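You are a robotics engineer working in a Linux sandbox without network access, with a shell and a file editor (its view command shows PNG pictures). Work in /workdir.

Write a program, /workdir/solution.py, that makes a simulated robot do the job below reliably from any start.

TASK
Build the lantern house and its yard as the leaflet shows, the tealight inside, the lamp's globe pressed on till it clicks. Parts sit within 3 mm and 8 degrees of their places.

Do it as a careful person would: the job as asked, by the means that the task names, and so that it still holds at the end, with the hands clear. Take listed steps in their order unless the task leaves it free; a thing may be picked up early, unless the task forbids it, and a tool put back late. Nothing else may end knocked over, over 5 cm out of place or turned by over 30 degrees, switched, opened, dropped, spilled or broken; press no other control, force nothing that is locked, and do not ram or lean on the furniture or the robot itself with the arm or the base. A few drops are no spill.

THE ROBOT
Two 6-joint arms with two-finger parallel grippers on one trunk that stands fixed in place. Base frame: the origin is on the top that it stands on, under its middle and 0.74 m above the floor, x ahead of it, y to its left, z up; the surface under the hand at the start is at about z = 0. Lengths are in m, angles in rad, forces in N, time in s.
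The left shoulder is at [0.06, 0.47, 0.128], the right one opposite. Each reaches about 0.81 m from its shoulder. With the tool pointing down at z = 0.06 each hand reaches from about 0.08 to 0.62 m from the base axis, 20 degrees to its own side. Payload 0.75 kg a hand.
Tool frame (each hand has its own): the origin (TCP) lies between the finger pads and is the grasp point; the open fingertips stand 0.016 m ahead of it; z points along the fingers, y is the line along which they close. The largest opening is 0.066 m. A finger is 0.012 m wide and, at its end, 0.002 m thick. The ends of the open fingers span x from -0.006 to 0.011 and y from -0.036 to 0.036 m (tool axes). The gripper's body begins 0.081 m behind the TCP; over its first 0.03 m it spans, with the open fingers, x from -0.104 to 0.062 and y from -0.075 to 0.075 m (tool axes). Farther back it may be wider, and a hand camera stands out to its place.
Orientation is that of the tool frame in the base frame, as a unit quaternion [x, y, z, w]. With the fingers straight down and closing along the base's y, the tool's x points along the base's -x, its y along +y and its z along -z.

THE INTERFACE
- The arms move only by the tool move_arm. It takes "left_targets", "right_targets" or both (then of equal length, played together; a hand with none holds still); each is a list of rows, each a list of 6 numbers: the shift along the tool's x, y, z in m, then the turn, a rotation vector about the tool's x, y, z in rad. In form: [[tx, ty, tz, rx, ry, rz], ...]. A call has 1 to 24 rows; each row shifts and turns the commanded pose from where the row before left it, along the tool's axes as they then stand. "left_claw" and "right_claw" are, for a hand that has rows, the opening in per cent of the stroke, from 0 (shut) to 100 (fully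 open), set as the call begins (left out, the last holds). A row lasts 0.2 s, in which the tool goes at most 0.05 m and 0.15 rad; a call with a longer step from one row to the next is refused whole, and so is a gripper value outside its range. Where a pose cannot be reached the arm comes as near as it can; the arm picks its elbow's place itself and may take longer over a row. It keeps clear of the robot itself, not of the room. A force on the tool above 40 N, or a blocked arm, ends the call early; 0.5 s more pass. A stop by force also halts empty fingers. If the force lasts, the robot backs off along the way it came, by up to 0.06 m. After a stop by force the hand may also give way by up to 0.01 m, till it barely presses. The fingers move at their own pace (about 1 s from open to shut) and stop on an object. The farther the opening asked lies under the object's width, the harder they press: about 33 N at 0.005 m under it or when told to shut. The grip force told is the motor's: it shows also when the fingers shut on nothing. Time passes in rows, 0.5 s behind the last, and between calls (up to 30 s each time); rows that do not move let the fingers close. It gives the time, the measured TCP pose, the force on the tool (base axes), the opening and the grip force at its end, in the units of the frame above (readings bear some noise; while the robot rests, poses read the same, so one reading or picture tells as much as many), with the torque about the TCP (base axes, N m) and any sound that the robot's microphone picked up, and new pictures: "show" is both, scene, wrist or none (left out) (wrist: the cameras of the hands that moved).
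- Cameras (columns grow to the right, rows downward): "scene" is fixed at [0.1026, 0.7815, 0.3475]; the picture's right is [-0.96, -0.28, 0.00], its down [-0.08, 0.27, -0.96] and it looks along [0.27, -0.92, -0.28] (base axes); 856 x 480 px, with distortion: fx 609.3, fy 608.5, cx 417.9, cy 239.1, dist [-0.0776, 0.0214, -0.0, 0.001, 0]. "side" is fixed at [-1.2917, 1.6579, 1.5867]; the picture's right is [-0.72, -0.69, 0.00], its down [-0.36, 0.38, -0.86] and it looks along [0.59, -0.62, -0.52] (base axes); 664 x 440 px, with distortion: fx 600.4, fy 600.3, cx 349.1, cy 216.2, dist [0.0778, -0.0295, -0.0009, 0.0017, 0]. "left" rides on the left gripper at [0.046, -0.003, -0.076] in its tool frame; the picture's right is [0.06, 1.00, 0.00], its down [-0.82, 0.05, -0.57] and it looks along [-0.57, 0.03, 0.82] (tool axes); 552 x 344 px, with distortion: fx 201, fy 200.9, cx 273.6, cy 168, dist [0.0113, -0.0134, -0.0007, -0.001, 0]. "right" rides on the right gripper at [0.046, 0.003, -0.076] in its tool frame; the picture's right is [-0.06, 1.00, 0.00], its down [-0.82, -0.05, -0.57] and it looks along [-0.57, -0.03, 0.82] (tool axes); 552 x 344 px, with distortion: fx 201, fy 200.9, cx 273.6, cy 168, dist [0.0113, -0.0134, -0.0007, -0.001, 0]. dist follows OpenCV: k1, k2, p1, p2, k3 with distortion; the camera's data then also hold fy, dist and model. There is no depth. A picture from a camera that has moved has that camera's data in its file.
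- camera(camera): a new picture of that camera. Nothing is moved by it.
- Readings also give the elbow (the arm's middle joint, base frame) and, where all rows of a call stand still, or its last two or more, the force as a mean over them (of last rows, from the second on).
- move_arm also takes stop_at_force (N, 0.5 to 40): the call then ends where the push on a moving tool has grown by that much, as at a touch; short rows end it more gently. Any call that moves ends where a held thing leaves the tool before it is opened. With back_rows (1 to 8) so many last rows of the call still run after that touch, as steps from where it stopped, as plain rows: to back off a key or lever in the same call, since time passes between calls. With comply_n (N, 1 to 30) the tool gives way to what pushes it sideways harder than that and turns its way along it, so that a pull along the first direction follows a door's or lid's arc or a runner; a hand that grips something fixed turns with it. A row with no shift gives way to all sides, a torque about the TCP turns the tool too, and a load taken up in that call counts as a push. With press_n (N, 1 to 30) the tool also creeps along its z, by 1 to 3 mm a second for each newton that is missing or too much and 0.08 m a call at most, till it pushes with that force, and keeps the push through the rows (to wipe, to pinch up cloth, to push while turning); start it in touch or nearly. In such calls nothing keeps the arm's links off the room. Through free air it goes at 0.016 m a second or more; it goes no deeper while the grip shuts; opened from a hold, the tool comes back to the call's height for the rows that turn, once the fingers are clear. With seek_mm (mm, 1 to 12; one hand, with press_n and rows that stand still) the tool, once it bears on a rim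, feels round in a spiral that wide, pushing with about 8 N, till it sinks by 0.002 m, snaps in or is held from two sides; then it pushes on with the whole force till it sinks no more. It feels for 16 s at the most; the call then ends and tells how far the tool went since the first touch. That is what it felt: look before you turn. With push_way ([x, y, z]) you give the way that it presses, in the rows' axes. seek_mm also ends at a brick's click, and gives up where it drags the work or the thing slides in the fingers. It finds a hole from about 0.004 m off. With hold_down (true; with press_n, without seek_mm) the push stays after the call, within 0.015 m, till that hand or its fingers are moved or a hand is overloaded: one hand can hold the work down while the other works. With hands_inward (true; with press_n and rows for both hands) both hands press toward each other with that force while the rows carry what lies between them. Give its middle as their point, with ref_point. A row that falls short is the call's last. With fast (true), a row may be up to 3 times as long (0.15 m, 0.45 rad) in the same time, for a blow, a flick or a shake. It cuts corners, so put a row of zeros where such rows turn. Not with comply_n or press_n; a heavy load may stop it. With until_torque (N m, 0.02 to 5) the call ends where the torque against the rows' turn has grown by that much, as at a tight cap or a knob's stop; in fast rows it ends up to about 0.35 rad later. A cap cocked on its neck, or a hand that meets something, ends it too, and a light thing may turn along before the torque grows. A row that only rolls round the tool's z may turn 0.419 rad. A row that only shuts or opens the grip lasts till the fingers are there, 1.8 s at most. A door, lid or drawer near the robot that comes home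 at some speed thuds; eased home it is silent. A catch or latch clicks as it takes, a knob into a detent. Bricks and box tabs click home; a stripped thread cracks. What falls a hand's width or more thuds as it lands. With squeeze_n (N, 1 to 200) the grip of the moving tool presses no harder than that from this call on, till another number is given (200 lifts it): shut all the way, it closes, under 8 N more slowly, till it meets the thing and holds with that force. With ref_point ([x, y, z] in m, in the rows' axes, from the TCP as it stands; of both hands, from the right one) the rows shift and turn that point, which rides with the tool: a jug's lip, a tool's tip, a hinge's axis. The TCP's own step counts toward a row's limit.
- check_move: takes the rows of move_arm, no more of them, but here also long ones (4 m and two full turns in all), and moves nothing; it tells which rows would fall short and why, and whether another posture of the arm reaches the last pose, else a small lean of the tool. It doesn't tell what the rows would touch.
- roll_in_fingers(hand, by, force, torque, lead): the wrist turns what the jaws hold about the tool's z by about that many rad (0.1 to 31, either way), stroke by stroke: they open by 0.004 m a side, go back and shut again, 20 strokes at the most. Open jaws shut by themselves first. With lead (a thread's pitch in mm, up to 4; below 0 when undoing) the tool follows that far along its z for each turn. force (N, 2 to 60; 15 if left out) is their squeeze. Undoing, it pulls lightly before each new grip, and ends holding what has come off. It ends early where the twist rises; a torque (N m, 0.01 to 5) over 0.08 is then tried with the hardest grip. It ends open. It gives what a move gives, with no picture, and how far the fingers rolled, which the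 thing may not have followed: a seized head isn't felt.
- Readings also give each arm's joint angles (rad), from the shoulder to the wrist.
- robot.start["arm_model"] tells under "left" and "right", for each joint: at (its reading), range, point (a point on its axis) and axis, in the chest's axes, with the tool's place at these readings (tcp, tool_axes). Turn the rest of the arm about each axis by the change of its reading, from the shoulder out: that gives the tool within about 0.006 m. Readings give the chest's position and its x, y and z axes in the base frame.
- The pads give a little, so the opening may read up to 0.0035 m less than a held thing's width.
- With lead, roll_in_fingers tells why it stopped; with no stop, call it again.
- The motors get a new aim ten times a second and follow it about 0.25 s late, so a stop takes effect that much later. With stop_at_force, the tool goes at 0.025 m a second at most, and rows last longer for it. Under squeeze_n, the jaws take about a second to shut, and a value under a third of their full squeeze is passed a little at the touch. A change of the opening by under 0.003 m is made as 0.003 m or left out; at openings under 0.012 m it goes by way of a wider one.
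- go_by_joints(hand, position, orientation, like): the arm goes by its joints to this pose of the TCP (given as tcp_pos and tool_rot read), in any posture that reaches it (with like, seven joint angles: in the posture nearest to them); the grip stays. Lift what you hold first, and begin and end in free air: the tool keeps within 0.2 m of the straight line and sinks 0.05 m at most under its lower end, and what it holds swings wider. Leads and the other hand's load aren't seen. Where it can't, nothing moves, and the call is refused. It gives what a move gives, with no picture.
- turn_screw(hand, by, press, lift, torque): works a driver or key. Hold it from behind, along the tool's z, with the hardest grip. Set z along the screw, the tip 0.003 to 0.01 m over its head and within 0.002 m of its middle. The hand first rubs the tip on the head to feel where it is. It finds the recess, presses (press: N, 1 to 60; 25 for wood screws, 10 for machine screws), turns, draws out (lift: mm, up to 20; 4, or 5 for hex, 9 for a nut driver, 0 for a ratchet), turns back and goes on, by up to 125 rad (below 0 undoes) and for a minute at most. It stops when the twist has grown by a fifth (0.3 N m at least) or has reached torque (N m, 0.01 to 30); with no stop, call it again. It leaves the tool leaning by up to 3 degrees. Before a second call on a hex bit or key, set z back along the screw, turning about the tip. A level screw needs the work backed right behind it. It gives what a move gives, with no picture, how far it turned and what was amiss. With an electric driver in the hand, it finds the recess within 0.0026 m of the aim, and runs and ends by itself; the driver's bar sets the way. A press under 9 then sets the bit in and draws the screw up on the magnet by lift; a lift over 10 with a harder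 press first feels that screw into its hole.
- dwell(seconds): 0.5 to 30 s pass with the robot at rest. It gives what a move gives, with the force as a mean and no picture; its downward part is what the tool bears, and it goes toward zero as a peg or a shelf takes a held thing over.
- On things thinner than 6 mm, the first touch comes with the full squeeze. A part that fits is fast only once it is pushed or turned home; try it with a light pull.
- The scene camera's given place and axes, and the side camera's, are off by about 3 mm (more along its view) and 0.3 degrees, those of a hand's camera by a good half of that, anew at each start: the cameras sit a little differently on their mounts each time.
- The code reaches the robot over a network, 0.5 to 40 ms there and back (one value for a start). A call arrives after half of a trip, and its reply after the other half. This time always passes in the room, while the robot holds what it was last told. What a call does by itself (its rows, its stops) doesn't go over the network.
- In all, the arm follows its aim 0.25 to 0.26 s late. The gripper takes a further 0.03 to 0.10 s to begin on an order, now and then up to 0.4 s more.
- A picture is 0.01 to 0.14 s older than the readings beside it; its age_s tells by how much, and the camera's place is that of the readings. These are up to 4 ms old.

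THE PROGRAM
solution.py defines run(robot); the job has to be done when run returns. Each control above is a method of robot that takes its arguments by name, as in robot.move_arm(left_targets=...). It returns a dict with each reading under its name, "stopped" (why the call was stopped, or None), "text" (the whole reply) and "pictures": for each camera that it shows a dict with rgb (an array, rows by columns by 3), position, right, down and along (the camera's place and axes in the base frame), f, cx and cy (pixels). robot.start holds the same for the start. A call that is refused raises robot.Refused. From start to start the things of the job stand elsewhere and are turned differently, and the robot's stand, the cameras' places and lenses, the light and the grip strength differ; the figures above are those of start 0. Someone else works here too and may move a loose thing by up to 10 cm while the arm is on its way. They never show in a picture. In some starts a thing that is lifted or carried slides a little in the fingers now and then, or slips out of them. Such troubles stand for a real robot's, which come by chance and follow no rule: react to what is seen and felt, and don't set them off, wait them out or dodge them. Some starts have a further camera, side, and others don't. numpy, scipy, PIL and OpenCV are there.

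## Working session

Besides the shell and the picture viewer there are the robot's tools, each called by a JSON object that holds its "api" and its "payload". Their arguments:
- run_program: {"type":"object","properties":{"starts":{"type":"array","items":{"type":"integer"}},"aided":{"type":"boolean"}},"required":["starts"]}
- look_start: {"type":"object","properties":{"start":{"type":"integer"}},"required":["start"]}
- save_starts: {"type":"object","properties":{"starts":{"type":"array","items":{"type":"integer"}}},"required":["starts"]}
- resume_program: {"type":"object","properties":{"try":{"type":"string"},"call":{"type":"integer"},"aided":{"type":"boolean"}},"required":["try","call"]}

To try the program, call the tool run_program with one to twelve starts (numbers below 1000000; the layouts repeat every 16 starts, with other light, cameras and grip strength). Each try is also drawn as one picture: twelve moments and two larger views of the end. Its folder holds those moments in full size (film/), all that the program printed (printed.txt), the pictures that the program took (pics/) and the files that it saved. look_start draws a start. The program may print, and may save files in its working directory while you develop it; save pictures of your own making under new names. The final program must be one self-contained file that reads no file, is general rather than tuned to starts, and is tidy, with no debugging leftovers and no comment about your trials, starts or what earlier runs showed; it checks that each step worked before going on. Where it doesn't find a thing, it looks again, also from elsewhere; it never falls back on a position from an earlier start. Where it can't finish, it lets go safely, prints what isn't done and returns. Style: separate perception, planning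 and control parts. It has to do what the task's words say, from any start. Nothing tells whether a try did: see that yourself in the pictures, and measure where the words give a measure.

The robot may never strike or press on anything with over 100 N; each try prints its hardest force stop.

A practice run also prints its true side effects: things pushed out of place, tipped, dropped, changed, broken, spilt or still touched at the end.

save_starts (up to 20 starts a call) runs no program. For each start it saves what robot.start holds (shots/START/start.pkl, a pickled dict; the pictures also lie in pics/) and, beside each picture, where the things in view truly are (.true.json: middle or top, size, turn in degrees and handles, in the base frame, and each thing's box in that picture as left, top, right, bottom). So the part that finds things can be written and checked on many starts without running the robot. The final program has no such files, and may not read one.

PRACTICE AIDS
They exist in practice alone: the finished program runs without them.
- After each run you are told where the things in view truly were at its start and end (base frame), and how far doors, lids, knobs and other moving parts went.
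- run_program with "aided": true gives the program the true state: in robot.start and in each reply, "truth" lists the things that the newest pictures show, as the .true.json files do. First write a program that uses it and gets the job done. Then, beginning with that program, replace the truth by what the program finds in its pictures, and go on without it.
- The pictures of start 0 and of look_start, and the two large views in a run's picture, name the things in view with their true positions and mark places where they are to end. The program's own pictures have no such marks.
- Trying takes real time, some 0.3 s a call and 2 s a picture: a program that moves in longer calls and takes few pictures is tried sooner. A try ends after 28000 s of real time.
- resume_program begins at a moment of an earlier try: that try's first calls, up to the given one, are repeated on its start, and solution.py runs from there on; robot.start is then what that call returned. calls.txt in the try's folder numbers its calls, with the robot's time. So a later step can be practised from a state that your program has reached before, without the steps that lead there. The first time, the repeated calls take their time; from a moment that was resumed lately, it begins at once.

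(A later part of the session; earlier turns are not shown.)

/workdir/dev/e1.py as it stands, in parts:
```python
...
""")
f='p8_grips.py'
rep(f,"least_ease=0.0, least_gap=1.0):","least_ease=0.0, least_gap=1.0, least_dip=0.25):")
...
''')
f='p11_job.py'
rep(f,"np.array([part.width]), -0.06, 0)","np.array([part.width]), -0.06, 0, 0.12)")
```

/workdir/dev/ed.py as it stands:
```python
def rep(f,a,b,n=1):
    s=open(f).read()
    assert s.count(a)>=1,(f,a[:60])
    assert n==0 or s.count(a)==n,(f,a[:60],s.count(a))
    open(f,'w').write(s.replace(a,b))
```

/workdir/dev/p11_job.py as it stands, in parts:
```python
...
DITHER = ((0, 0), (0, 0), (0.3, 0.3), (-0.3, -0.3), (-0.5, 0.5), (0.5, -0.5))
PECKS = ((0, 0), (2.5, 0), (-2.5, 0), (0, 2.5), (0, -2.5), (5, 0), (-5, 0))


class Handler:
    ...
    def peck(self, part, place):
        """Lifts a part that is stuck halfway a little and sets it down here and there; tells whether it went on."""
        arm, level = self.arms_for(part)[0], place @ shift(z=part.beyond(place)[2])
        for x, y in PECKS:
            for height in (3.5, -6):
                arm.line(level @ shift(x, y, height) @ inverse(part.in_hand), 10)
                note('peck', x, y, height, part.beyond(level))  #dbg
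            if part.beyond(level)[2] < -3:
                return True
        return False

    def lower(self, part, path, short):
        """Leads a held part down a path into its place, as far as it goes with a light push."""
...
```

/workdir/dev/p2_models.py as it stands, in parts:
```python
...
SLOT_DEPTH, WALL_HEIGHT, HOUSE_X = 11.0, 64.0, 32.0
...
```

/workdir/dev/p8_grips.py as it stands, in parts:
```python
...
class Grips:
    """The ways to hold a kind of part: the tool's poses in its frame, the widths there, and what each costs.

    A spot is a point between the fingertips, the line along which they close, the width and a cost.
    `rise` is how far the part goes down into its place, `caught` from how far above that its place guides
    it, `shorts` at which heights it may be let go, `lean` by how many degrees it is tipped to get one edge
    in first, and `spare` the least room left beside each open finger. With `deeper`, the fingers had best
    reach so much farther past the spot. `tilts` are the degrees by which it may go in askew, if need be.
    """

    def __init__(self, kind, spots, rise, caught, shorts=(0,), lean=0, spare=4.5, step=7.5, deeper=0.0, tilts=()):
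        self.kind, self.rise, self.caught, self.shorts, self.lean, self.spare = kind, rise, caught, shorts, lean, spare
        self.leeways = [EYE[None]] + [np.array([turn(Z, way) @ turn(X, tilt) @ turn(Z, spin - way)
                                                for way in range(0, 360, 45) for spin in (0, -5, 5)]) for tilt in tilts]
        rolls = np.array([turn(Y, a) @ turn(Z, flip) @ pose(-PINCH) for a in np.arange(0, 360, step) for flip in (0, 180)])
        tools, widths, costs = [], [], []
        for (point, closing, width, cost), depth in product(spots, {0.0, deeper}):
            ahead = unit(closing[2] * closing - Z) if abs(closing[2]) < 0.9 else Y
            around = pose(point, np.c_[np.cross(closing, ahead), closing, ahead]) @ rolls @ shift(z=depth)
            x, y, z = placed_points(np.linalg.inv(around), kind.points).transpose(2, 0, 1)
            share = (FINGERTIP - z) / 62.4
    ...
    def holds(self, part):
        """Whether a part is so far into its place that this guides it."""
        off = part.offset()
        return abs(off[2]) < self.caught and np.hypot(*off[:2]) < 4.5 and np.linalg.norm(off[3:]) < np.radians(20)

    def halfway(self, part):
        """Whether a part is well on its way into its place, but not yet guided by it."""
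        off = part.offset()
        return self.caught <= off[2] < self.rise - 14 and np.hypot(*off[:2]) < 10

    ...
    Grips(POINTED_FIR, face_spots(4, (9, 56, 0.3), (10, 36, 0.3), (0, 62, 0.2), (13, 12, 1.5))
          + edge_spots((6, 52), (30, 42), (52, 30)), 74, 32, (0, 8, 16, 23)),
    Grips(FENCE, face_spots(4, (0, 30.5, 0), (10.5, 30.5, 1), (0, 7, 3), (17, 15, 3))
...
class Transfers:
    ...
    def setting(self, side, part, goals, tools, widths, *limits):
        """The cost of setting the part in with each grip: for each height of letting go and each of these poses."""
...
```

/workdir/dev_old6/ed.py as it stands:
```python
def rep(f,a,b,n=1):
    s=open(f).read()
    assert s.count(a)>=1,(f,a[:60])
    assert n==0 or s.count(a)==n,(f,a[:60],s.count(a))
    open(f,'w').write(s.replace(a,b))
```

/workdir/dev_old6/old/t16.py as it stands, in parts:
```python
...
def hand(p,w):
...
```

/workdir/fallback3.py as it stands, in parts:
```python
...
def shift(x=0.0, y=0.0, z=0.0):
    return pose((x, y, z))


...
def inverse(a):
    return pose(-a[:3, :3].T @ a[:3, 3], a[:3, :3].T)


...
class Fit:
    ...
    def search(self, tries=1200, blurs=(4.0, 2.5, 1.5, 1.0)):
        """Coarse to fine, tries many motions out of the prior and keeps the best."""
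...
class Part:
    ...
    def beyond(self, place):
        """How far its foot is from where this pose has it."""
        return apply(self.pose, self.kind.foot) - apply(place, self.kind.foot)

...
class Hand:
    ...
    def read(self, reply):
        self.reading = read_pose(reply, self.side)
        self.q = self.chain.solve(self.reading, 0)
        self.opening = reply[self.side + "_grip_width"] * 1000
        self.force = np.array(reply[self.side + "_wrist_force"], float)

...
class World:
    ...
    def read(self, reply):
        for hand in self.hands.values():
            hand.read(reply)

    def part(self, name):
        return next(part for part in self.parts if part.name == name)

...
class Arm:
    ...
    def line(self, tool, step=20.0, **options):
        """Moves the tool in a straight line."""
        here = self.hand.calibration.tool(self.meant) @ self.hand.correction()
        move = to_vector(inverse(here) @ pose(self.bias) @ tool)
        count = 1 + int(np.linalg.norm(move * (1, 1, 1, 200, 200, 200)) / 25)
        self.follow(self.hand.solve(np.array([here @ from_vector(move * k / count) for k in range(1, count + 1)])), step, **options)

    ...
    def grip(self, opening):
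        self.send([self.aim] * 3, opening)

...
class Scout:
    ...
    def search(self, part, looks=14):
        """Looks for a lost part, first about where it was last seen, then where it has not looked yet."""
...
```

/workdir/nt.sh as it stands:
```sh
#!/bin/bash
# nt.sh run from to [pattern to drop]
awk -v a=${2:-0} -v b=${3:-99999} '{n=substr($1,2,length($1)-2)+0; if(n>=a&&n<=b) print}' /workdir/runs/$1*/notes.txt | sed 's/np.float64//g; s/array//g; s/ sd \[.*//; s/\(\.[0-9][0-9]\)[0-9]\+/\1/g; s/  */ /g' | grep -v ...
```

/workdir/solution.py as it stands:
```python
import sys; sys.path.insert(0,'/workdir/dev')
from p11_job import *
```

```bash
cd /workdir/dev; python3 - <<'E'
from ed import rep
rep('p8_grips.py','''    reach so much farther past the spot. `tilts` are the degrees by which it may go in askew, if need be.
    """

    def __init__(self, kind, spots, rise, caught, shorts=(0,), lean=0, spare=4.5, step=7.5, deeper=0.0, tilts=()):
        self.kind, self.rise, self.caught, self.shorts, self.lean, self.spare = kind, rise, caught, shorts, lean, spare
''','''    reach so much farther past the spot. `tilts` are the degrees by which it may go in askew, if need be, and
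    `play` is how far its place may give way sideways.
    """

    def __init__(self, kind, spots, rise, caught, shorts=(0,), lean=0, spare=4.5, step=7.5, deeper=0.0, tilts=(), play=4.5):
        self.kind, self.rise, self.caught, self.shorts = kind, rise, caught, shorts
        self.lean, self.spare, self.play = lean, spare, play
''')
rep('p8_grips.py',"np.hypot(*off[:2]) < 4.5 and np.linalg.norm","np.hypot(*off[:2]) < self.play and np.linalg.norm")
rep('p8_grips.py',"74, 32, (0, 8, 16, 23)),","74, 32, (0, 8, 16, 23), play=8),")
rep('p11_job.py','''            if part.beyond(level)[2] < -3:
                return True
        return False
''','''            if part.beyond(level)[2] < -3:
                return True
        arm.line(level @ shift(z=PECK_HEIGHTS[0]) @ inverse(part.in_hand), 10)
        return False
''')
rep('p11_job.py',"for height in (3.5, -6):","for height in PECK_HEIGHTS:")
rep('p11_job.py',"(5, 0), (-5, 0))\n","(5, 0), (-5, 0))\nPECK_HEIGHTS = (3.5, -6)\n")
E
grep -n "holds(" p*.py; cat build.py; cat p10_scout.py
```

```text
p11_job.py:209:            if grips.holds(part):
p11_job.py:264:            if part.hand and not part.hand.holds(part):
p11_job.py:310:                other.placed = GRIPS[other.kind].holds(other)
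p3_vision.py:43:    def holds(self, points, margin=4):
p3_vision.py:83:        inside = picture.holds(points)
p5_world.py:154:    def holds(self, part):
p5_world.py:193:        shown = self.picture.holds(seen, 12) & (np.linalg.norm(seen, axis=1) < reach)
p6_finding.py:171:        shown = (ways @ unit(view.eye - centre) > 0.3) & (cast(others, flat)[0] > points[:, 2]) & view.picture.holds(points)
p8_grips.py:45:    def holds(self, part):
p9_control.py:61:                if part.hand and not part.hand.holds(part):
"""joins the modules into one self-contained file"""
import re,sys,glob
files=sorted(glob.glob('/workdir/dev/p[0-9]*_*.py'),key=lambda f:int(re.search(r'/p(\d+)_',f).group(1)))
out=[]
for i,f in enumerate(files):
    s=open(f).read()
    if i: s=s.split('#--\n',1)[1]
    out.append('\n'.join(l for l in s.split('\n') if not l.rstrip().endswith('#dbg')).strip('\n'))
text='\n\n\n'.join(out)+'\n'
open(sys.argv[1] if len(sys.argv)>1 else '/workdir/solution.py','w').write(text)
compile(text,'solution','exec'); print(len(text.split('\n')),'lines')
from p9_control import *
#--
# =====================================================================================
# Control: the two arms together, and looking about with their cameras
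# =====================================================================================

PARKED = {"left": np.array([-0.55, 0, 1.25, 0, 1.6, 0]), "right": np.array([0.55, 0, 1.25, 0, 1.6, 0])}
OVERVIEWS = (("left", (-60, 250, 30), (-1, 0, 1.5), 170), ("left", (-20, 80, 30), (-1, 1, 1), 170),
             ("left", (-230, 60, 10), Z, 270), ("left", (-240, -30, 10), (0, 0.7, 1), 240),
             ("right", (-60, -250, 30), (-1, 0, 1.5), 170), ("right", (-20, -40, 30), (-1, -1, 1), 170),
             ("right", (-260, -110, 10), Z, 270), ("right", (-200, -330, 10), Z, 270))
INSPECTIONS = (("left", (-10, 50, 70), (-1, 1, 0.9), 200), ("right", (0, -50, 70), (-1, -1, 0.9), 200))
# How far a resting part may have slid, spun, risen and tilted since it was measured
NUDGED, SEATED, LEANING = (1.5, 3, 0.4, 2), (0.5, 1, 2, 1.2), (0.7, 2, 0.4, 2)


def from_way(way):
    """A viewpoint's cost, for seeing a thing from one direction."""
    return lambda ways, distances: distances / 200 + np.linalg.norm(ways - unit(way), axis=1)


def askance(way):
    """A viewpoint's cost, for seeing a thing from another direction than this, and not too low."""
    return lambda ways, distances: distances / 150 + 2 * np.abs(ways @ way - 0.4) + np.abs(ways[:, 2] - 0.6)


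class Crew:
    """The two arms, which keep out of each other's way."""

    def __init__(self, robot, world, planner):
        self.world, self.planner = world, planner
        self.arms = {side: Arm(robot, world, planner, side) for side in SIDES}

    def parked(self, side):
        """Takes an arm out of the way if it has a clear route, and tells whether it is."""
        return np.abs(self.arms[side].meant - PARKED[side]).max() < 0.05 or self.arms[side].go(PARKED[side])

    def park(self, side):
        """Takes an arm out of the way; the other one goes first if it has to."""
        if not (self.parked(side) or self.parked(opposite(side)) and self.parked(side)):
            raise Trouble(f"no clear way back for the {side} arm")

    def home(self):
        """Finds the commanded poses anew after a stop, which may have changed those of both arms."""
        if any(arm.astray for arm in self.arms.values()):
            for side in SIDES:
                self.arms[side].astray = True
                self.park(side)
            for side in SIDES:
                self.arms[side].home(PARKED[side])

    def go(self, side, posture, opening=None):
        """Sends an arm to a posture, with the other one out of the way."""
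        self.park(opposite(side))
        if not (self.arms[side].go(posture, opening) or self.parked(side) and self.arms[side].go(posture, opening)):
            raise Trouble(f"no clear way for the {side} arm")

    def observe(self, side, targets, cost, nearest=110.0, beside=()):
        """A view of some points from a good place, or None. The other arm may yet take the postures given."""
        mover, other = self.planner.mover(side), self.planner.mover(opposite(side))
        mover.other = np.concatenate([mover.other, *(balls for q in beside for balls in other.bodies(q)[1:])])
        for posture in islice(self.planner.viewpoints(mover, targets, cost, nearest), 4):
            if self.arms[side].go(posture):
                return self.arms[side].look()
        return None

    def heard_click(self):
        return any(arm.clicks for arm in self.arms.values())

    def side_of(self, point):
        """The hand that is best placed to look at a point: a free one, else the nearer."""
        busy = [part.hand.side for part in self.world.parts if part.hand]
        return opposite(busy[0]) if busy else SIDES[int(point[1] < self.world.trunk[1, 3])]


class Scout:
    """Finds parts and measures them."""

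    def __init__(self, world, planner, crew):
        self.world, self.planner, self.crew = world, planner, crew

    def find(self, views, part, guess=None):
        """Looks for a part in these views and tells whether it is there."""
        fit = find_part(views, part, self.planner.room([part]), self.planner.rng, guess)
        note('find', part.name, fit and (fit.merit, fit.match, fit.count, apply(fit.pose, part.kind.middle), fit.pose[:3, 2]))  #dbg
        if fit:
            part.place = fit.pose
        return bool(fit)

    def overview(self, side, target, way, nearest):
        self.crew.park(opposite(side))
        return self.crew.observe(side, target, from_way(way), nearest)

    def survey(self):
        """Looks over the whole table, which calibrates the arms, and finds the loose parts, the biggest first."""
        views = [view for view in (self.overview(*entry) for entry in OVERVIEWS) if view]
        for part in sorted((part for part in self.world.parts if part.place is None), key=lambda part: -part.kind.radius):
            fits = []
            for view in views:
                view.others.update({p.name: (p.kind.shape, p.place) for p in self.world.parts if p.place is not None})
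                if view.eye[0] < -100 and not any(fit.match > 0.75 and fit.merit > 2 for fit in fits):
                    fits += filter(None, [find_part([view], part, self.planner.room([part]), self.planner.rng)])
            if fits:
                part.place = max(fits, key=lambda fit: fit.merit).pose
            elif part.kind is ROOF:
                self.locate(part)
                part.measured = False
            note('survey', part.name, [(round(f.merit, 2), round(f.match, 2), apply(f.pose, part.kind.middle).round()) for f in fits])  #dbg

    def confirm(self, part):
        """Measures a part in two close views, and tells whether it is about where it is thought to be."""
        views = self.close_views(part)
        part.measured = bool(views) and self.find(views, part, part.place)
        return part.measured

    def search(self, part, looks=14):
        """Looks for a lost part, first about where it was last seen, then where it has not looked yet."""
        spots = np.mgrid[tuple(slice(low, high, 25) for low, high in SEARCH_AREA.T)].reshape(2, -1).T
        spots = np.c_[spots, self.planner.room().heights_at(spots) + 8]
        chance = np.where(spots[:, 0] < -100, 0.06, 0.03) * (spots[:, 2] < 100)
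        if part.last_seen is not None:
            chance *= 1 + 25 * np.exp(-np.sum((spots - part.last_seen)[:, :2] ** 2, axis=1) / 150 ** 2)
        nearness = np.exp(-np.sum((spots[:, None, :2] - spots[:, :2]) ** 2, axis=2) / 70 ** 2)
        for _ in range(looks):
            best = (nearness @ chance * (spots[:, 2] < 40)).argmax()
            way = Z + 0.3 * self.planner.rng.normal(size=3) * (1, 1, 0)
            view = self.overview(self.crew.side_of(spots[best]), spots[best] + 10 * Z, way, 220)
            chance *= 1 - 0.6 * nearness[best]
            if view:
                chance[view.shows(spots, 380)] *= 0.15
                if self.find([view], part) and self.confirm(part):
                    return True
                part.place = None
        return False

    def close_views(self, part):
        side, nearest = self.crew.side_of(part.middle), 105 + part.kind.radius
        self.crew.park(opposite(side))
        first = self.crew.observe(side, part.middle, from_way(Z), nearest)
        way = unit(first.eye - part.middle) if first else Z
        return list(filter(None, [first, self.crew.observe(side, part.middle, askance(way), nearest)]))

    def locate(self, part):
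        """Makes sure that a resting part's pose is known well enough to plan a grip."""
        if part.measured or part.place is not None and self.confirm(part):
            return
        believed = part.place
        part.lose()
        if not self.search(part):
            part.place = believed
            raise Trouble(f"the {part.name} was not found")

    def refit(self, part, views, spread, sure=LEAST_MATCH):
        """Measures a resting part anew, and tells whether the views allow that it is there."""
        fit = fit_resting(views, part, part.place, self.planner.room([part]), spread, True)
        if fit.expected >= 20 and fit.match >= sure:
            part.place = fit.pose
            if part.kind is ROOF and peg_lead(views, part, part.place) < -12:
                part.lose(part.place @ turn(Z, 180))
                raise Trouble("the roof's peg is at the other end")
        return fit.expected < 20 or fit.match >= LEAST_MATCH

    def check(self, part, views, spread, sure=LEAST_MATCH):
        """As refit; views that speak against a place call for a closer look, unless that has borne it out."""
        if not self.refit(part, views, spread, sure):
            if part.doubted_at is None or np.linalg.norm(part.middle - part.doubted_at) > 4:
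                part.doubted_at, part.measured = part.middle, False
                raise Trouble(f"the {part.name} does not seem to be where it was")

    def refit_held(self, part, views):
        """Measures how a part sits in the fingers, between which it may have slid and swung."""
        tool = inverse(part.in_hand)
        axes = adjoint(pose(rotation=tool[:3, :3]))
        fits = []
        for spread in (spread_of((3, 0.8, 3), (2, 6, 2)), spread_of((6, 1.2, 6), (3, 18, 3))):
            if not fits or fits[0].match < 0.65:
                fits.append(fit_part(views, part, part.pose, axes @ spread @ axes.T, apply(tool, PINCH), True))
        fit = max(fits, key=Fit.support) if fits[-1].count > 1.1 * fits[0].count else fits[0]
        if fit.match < LEAST_MATCH:
            raise Trouble(f"the {part.name} was not seen in the fingers")
        part.in_hand = inverse(part.hand.tool) @ fit.pose

    def refit_hole(self, part, view):
        """Measures which way the hole of the globe in the fingers points, and tells whether the view shows it."""
        place = fit_part([view], part, part.pose, spread_of(3, 0.1), search=True).pose
        place, shown = turned_to_hole([view], part, place)
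        fit = fit_part([view], part, place, spread_of(1, 6))
        note('hole', shown, fit.match, angle_between(fit.pose[:3, 2], part.pose[:3, 2]))  #dbg
        if shown and fit.match > LEAST_MATCH:
            part.in_hand = inverse(part.hand.tool) @ pose(part.pose[:3, 3], fit.pose[:3, :3])
        return shown and fit.match > LEAST_MATCH

    def inspect(self):
        """Looks over what has been built; a part that is not seen in its place has to be located anew."""
        views = list(filter(None, (self.overview(*entry) for entry in INSPECTIONS)))
        for part in self.world.parts:
            if part.placed and part.kind is not TEALIGHT and views:
                part.measured &= self.refit(part, views, SEATED, np.inf)
```

```bash
cd /workdir; for r in 036_start166 036_start168; do n=$(grep -m1 " peck " runs/$r/notes.txt | sed 's/^\[\([0-9]*\)\].*/\1/'); ./nt.sh $r $((n-8)) $((n+32)) 'view|home|miss'; echo; done; grep -n "WALL_HEIGHT *[,=]" dev/p2_models.py
```

```text
[231] lower 89.17 [ 1.16 -0.13 4.45]
[233] wiggled [0.1 1.21 2.08]
[234] lower 89.17 [ 0.23 -0.22 2.49]
[235] lower 83.50 [0.21 0.56 1.85]
[236] lower 78.00 [-0.51 -0.03 -1.47]
[237] lower 70.29 [0.78 0.03 4.09]
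[238] peck 0 0 3.50 [0.23 0.19 4.04]
[239] peck 0 0 -6 [ 0.49 -0.34 -1.86]
[240] peck 2.50 0 3.50 [0.49 0.11 2.47]
[241] peck 2.50 0 -6 [ 0.72 -0.67 1.18]
[242] peck -2.50 0 3.50 [-0.44 0.83 10.45]
[243] peck -2.50 0 -6 [-0.53 0.63 0.39]
[244] peck 0 2.50 3.50 [-1.49 1.56 9.37]
[245] peck 0 2.50 -6 [-0.42 0.71 3.18]
[246] peck 0 -2.50 3.50 [-0.6 -0.12 1.12]
[247] peck 0 -2.50 -6 [ 0.15 -1.5 2.8 ]
[248] peck 5 0 3.50 [ 0.42 -0.71 0.39]
[249] peck 5 0 -6 [ 1.41 -1.61 2.66]
[250] peck -5 0 3.50 [-1.57 1.69 2.84]
[251] peck -5 0 -6 [-1.77 1.08 0.19]
[253] fit wall 4 m 0.81 n 257 [-0.18, 0.01, -0.31, -0.55, -0.52, -0.07]
[253] set wall 4 0 [-0.34, 0.27, 49.11, -0.65, -0.98, -0.29]
[254] lower 69.75 [-0.77 0.31 0.15]
[255] lower 62.12 [ 0.17 -0.29 4.23]
[257] wiggled [-0.46 -0.36 2.55]
[258] lower 54.50 [-0.02 -0.46 4.3 ]
[260] wiggled [-0.28 0.4 2.73]
[261] lower 46.88 [-0.39 0.32 4.07]
[263] wiggled [-0.29 0.35 2.78]
[264] lower 39.25 [ 0.17 -0.28 4.89]
[266] wiggled [-0.2 0.4 0.85]
[267] lower 31.62 [ 0.02 -0.02 -2.34]
[268] lower 24.00 [ 0.04 -0. 3.48]
[270] wiggled [0.23 0.08 4.09]

[200] lower 89.17 [ 0.35 -0.14 2.91]
[201] lower 89.17 [ 1.17 -1.06 4.8 ]
[203] wiggled [0.19 0.93 0.75]
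[204] lower 83.50 [-0.45 0.49 2.76]
[205] lower 78.00 [ 0.42 -0.26 2.12]
[206] lower 70.50 [ 0.33 -0.05 3.17]
[207] peck 0 0 3.50 [-0.72 0.34 4.89]
[208] peck 0 0 -6 [ 0.33 -0.41 -2.96]
[209] peck 2.50 0 3.50 [0.41 0.08 4.1 ]
[210] peck 2.50 0 -6 [ 0.63 -0.6 -1.89]
[211] peck -2.50 0 3.50 [-0.42 -0.64 9.89]
[212] peck -2.50 0 -6 [-0.27 -0.25 2.22]
[213] peck 0 2.50 3.50 [-1.21 0.71 9.55]
[214] peck 0 2.50 -6 [-0.19 0.75 0.69]
[215] peck 0 -2.50 3.50 [-0.07 -0.25 3.38]
[216] peck 0 -2.50 -6 [ 0.48 -1.08 0.17]
[217] peck 5 0 3.50 [ 0.79 -0.41 6.99]
[218] peck 5 0 -6 [ 2.23 -1.17 -0.3 ]
[219] peck -5 0 3.50 [-0.73 1.3 3.55]
[220] peck -5 0 -6 [-1.3 0.62 1.44]
[222] fit wall 4 m 0.90 n 259 [-0.22, 0.33, -0.23, -0.02, 0.08, 0.01]
[222] set wall 4 8 [-0.57, 0.31, 48.91, -0.09, -0.22, -0.11]
[223] lower 70.14 [ 0.07 -0.06 1.52]
[224] lower 62.71 [ 0.22 -0.43 0.72]
[225] lower 55.29 [ 0.12 -0.37 2.3 ]
[226] lower 47.86 [ 0.26 -0.21 2.99]
[227] lower 40.43 [ 0.34 -0.37 3.18]
[229] wiggled [-0.49 0.28 -1.05]
[230] lower 33.00 [ 0.15 -0.23 2.27]
[232] fit wall 4 m 0.75 n 86 [0.11, 0.19, -0.5, 1.89, 0.57, -0.66]
[232] set wall 4 8 [0.02, 1.68, 9.09, 1.75, 0.46, -0.48]
[236] fit wall 4 m 0.54 n 111 [0.31, 0.18, 0.39, -0.35, -0.15, -0.52]
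[236] RESULT wall 4 [0.4 0.39 0.64]
[236] ===== tabbed fir half 1 919s
[236] plan tabbed fir half 1 right 3.79 direct 3.79 [-7. 0. 68.] [ 0.71 -0. -0.71]
[239] fit tabbed fir half 1 m 0.97 n 110 [0.08, -0.5, 0.03, 1.54, 0.2, -0.18]

9:SLOT_DEPTH, WALL_HEIGHT, HOUSE_X = 11.0, 64.0, 32.0
82:        solids.append(block(0, 0, 15, 15, 0, WALL_HEIGHT, "snow", "post").moved(post))
```

```bash
cd /workdir/dev; python3 - <<'E'
from ed import rep
rep('p8_grips.py','''`tilts` are the degrees by which it may go in askew, if need be, and
    `play` is how far its place may give way sideways.
    """

    def __init__(self, kind, spots, rise, caught, shorts=(0,), lean=0, spare=4.5, step=7.5, deeper=0.0, tilts=(), play=4.5):
        self.kind, self.rise, self.caught, self.shorts = kind, rise, caught, shorts
        self.lean, self.spare, self.play = lean, spare, play
''','''`tilts` are the degrees by which it may go in askew, if need be.
    A part that slides on to a loose one is `meshed` with that below some height, and the two have some `play`.
    """

    def __init__(self, kind, spots, rise, caught, shorts=(0,), lean=0, spare=4.5, step=7.5, deeper=0.0, tilts=(), meshed=0, play=4.5):
        self.kind, self.rise, self.caught, self.shorts = kind, rise, caught, shorts
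        self.lean, self.spare, self.meshed, self.play = lean, spare, meshed, play
''')
rep('p8_grips.py',"self.caught <= off[2] < self.rise - 14 and","self.caught <= off[2] < self.meshed and")
rep('p8_grips.py',"74, 32, (0, 8, 16, 23), play=8),","74, 32, (0, 8, 16, 23), meshed=60, play=8),")
E
cd /workdir; python3 dev/build.py; grep -n "note(\|dbg\|checkpoint\|keep(\|Logged\|open(\|pickle\|#" solution.py | grep -v "# ====" | head -40; python3 -m pyflakes solution.py 2>&1 | head; awk 'length>140' solution.py | wc -l; sed -n 1,60p solution.py
```

```text
2597 lines
9:# Geometry: poses are 4 x 4 matrices, lengths are millimetres
74:# Shapes: solids of flat faces, with points along their edges for finding them in pictures
267:# The kit. Its frame lies on the table under the base plate's middle, x away from the path.
368:# The gripper, in its tool frame
394:# Perception: matching the shapes' edges to a picture
518:    # The lens blurs light, not grey levels: the edge lies where the light changes fastest.
641:# Kinematics and their calibration
797:# Perception: what is known about the hands and the parts
1048:            # The plate has some play between its cleats, and it is the plate that the parts have to meet.
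1070:# Perception: finding a part that may lie anywhere, by its colours
1315:# Planning: free room, routes and viewpoints
1322:# The radii and heights of the zone about an arm's base that the robot keeps its hand out of, roughly
1593:# Planning: grips, and the way of a part from hand to hand to its place
1907:# Control: moving an arm with soft, sticking joints
2060:# Control: the two arms together, and looking about with their cameras
2069:# How far a resting part may have slid, spun, risen and tilted since it was measured
2255:# Control: the job
python3.13: No module named pyflakes
2
from itertools import islice, product

import numpy as np
import cv2
from scipy.spatial import ConvexHull, cKDTree
from scipy.spatial.transform import Rotation

# =====================================================================================
# Geometry: poses are 4 x 4 matrices, lengths are millimetres
# =====================================================================================

X, Y, Z = np.eye(3)


def unit(v):
    v = np.asarray(v, float)
    return v / np.maximum(np.linalg.norm(v, axis=-1, keepdims=True), 1e-12)


def pose(position=(0, 0, 0), rotation=None):
    out = np.eye(4)
    out[:3, 3] = position
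    if rotation is not None:
        out[:3, :3] = rotation
    return out


def shift(x=0.0, y=0.0, z=0.0):
    return pose((x, y, z))


def turn(axis, degrees):
    return pose(rotation=cv2.Rodrigues(unit(axis) * np.radians(degrees))[0])


def inverse(a):
    return pose(-a[:3, :3].T @ a[:3, 3], a[:3, :3].T)


def apply(a, points):
    return np.asarray(points, float) @ a[:3, :3].T + a[:3, 3]


def placed_points(poses, points):
    """The points as each of many poses carries them."""
    poses = poses.astype(np.float32)
    return points.astype(np.float32) @ np.swapaxes(poses[..., :3, :3], -1, -2) + poses[..., None, :3, 3]


def from_vector(v):
    """Pose from a shift and a rotation vector."""
    return pose(v[:3], cv2.Rodrigues(np.array(v[3:], float))[0])


def to_vector(a):
    return np.r_[a[:3, 3], Rotation.from_matrix(a[:3, :3]).as_rotvec()]


def angle_between(a, b):
    return float(np.degrees(np.arctan2(np.linalg.norm(np.cross(a, b)), np.dot(a, b))))
```

```bash
cd /workdir; head -5 dev/p1_geometry.py; python3 - <<'E'
import ast,re,collections
s=open('solution.py').read(); t=ast.parse(s)
words=collections.Counter(re.findall(r'[A-Za-z_]\w*',s))
for n in ast.walk(t):
    if isinstance(n,(ast.FunctionDef,ast.ClassDef)) and words[n.name]<2: print('unused',n.name)
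    if isinstance(n,ast.Name) and isinstance(n.ctx,ast.Store) and words[n.id]<2: print('unused var',n.id,n.lineno)
    if isinstance(n,ast.Attribute) and isinstance(n.ctx,ast.Store) and words[n.attr]<2: print('unused attr',n.attr,n.lineno)
    if isinstance(n,ast.FunctionDef):
        body=ast.unparse(ast.Module(n.body,[]))
        for a in n.args.args:
            if a.arg!='self' and not re.search(r'\b'+a.arg+r'\b',body): print('unused arg',n.name,a.arg)
# attributes stored but never loaded
st={n.attr for n in ast.walk(t) if isinstance(n,ast.Attribute) and isinstance(n.ctx,ast.Store)}
ld={n.attr for n in ast.walk(t) if isinstance(n,ast.Attribute) and isinstance(n.ctx,ast.Load)}
print('never loaded',st-ld)
for f in ast.walk(t):
    if isinstance(f,ast.FunctionDef):
        S={n.id for n in ast.walk(f) if isinstance(n,ast.Name) and isinstance(n.ctx,ast.Store)}
        L={n.id for n in ast.walk(f) if isinstance(n,ast.Name) and isinstance(n.ctx,ast.Load)}
        if S-L-{'_'}: print(f.name,S-L-{'_'})
E
awk 'length>140 {print NR": "$0}' solution.py; grep -n -i "trial\|start 0\|earlier\|debug\|tuned\|batch" solution.py
```

```text
from itertools import islice, product

import numpy as np
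import cv2
from scipy.spatial import ConvexHull, cKDTree
unused var MAT_EXTENT 271
never loaded set()
1689:     Grips(LAMP, [((0, 0, z), Y, 8.2, cost) for z, cost in ((38, 0), (60, 0.5))] + [((0, 0, 15), Y, 15, 1)], SLOT_DEPTH, 6, spare=6, step=15),
2356:             costs = self.transfers.setting(part.hand.side, part, trials, inverse(part.in_hand)[None], np.array([part.width]), -0.06, 0, 0.12)
2355:            trials = (goals[:, None] @ leeway).reshape(-1, 4, 4)
2356:            costs = self.transfers.setting(part.hand.side, part, trials, inverse(part.in_hand)[None], np.array([part.width]), -0.06, 0, 0.12)
2359:                return trials[variant], grips.shorts[short]
```

```bash
cd /workdir/dev; grep -n "MAT_EXTENT" *.py | head; sed -n 5,12p p2_models.py; python3 - <<'E'
from ed import rep
rep('p1_geometry.py','from itertools import islice, product\n','''"""Builds the lantern house and its yard with two arms.

Perception fits models of the kit to the pictures, which also calibrates the arms. Planning chooses
grips, hand-overs, viewpoints and clear routes. Control leads the soft arms and checks every step.
"""
from itertools import islice, product
''')
rep('p8_grips.py',"[((0, 0, 15), Y, 15, 1)], SLOT_DEPTH, 6, spare=6, step=15),","[((0, 0, 15), Y, 15, 1)],\n          SLOT_DEPTH, 6, spare=6, step=15),")
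rep('p11_job.py','''            trials = (goals[:, None] @ leeway).reshape(-1, 4, 4)
            costs = self.transfers.setting(part.hand.side, part, trials, inverse(part.in_hand)[None], np.array([part.width]), -0.06, 0, 0.12)
''','''            choices, grip = (goals[:, None] @ leeway).reshape(-1, 4, 4), inverse(part.in_hand)
            costs = self.transfers.setting(part.hand.side, part, choices, grip[None], np.array([part.width]), -0.06, 0, 0.12)
''')
rep('p11_job.py',"return trials[variant]","return choices[variant]")
E
```

```text
p2_models.py:8:MAT_EXTENT = ((-223.0, 107.0), (-400.0, 400.0))
# =====================================================================================

MAT_TOP, HOLDER_TOP, PLATE_TOP = 9.0, 21.0, 25.0
MAT_EXTENT = ((-223.0, 107.0), (-400.0, 400.0))
SLOT_DEPTH, WALL_HEIGHT, HOUSE_X = 11.0, 64.0, 32.0
FIR_SLOTS = ((45, 95), (45, -95), (-40, -95))
FENCE_SLOTS = ((-24, 116, 0), (-70, 34, 90), (-70, 92, 90))
LAMP_HOLE = (-58, -32)
```

```bash
cd /workdir; sed -i '/^MAT_EXTENT = /d' dev/p2_models.py; python3 dev/build.py; cp solution.py fallback4.py; rm fallback3.py; cp -r dev dev_old7; cd /tmp; python3 -c "
import importlib.util as u,time
t=time.time(); s=u.spec_from_file_location('s','/workdir/solution.py'); m=u.module_from_spec(s); s.loader.exec_module(m); print('ok',time.time()-t)"
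```

```text
2602 lines
ok 1.2429983615875244
```

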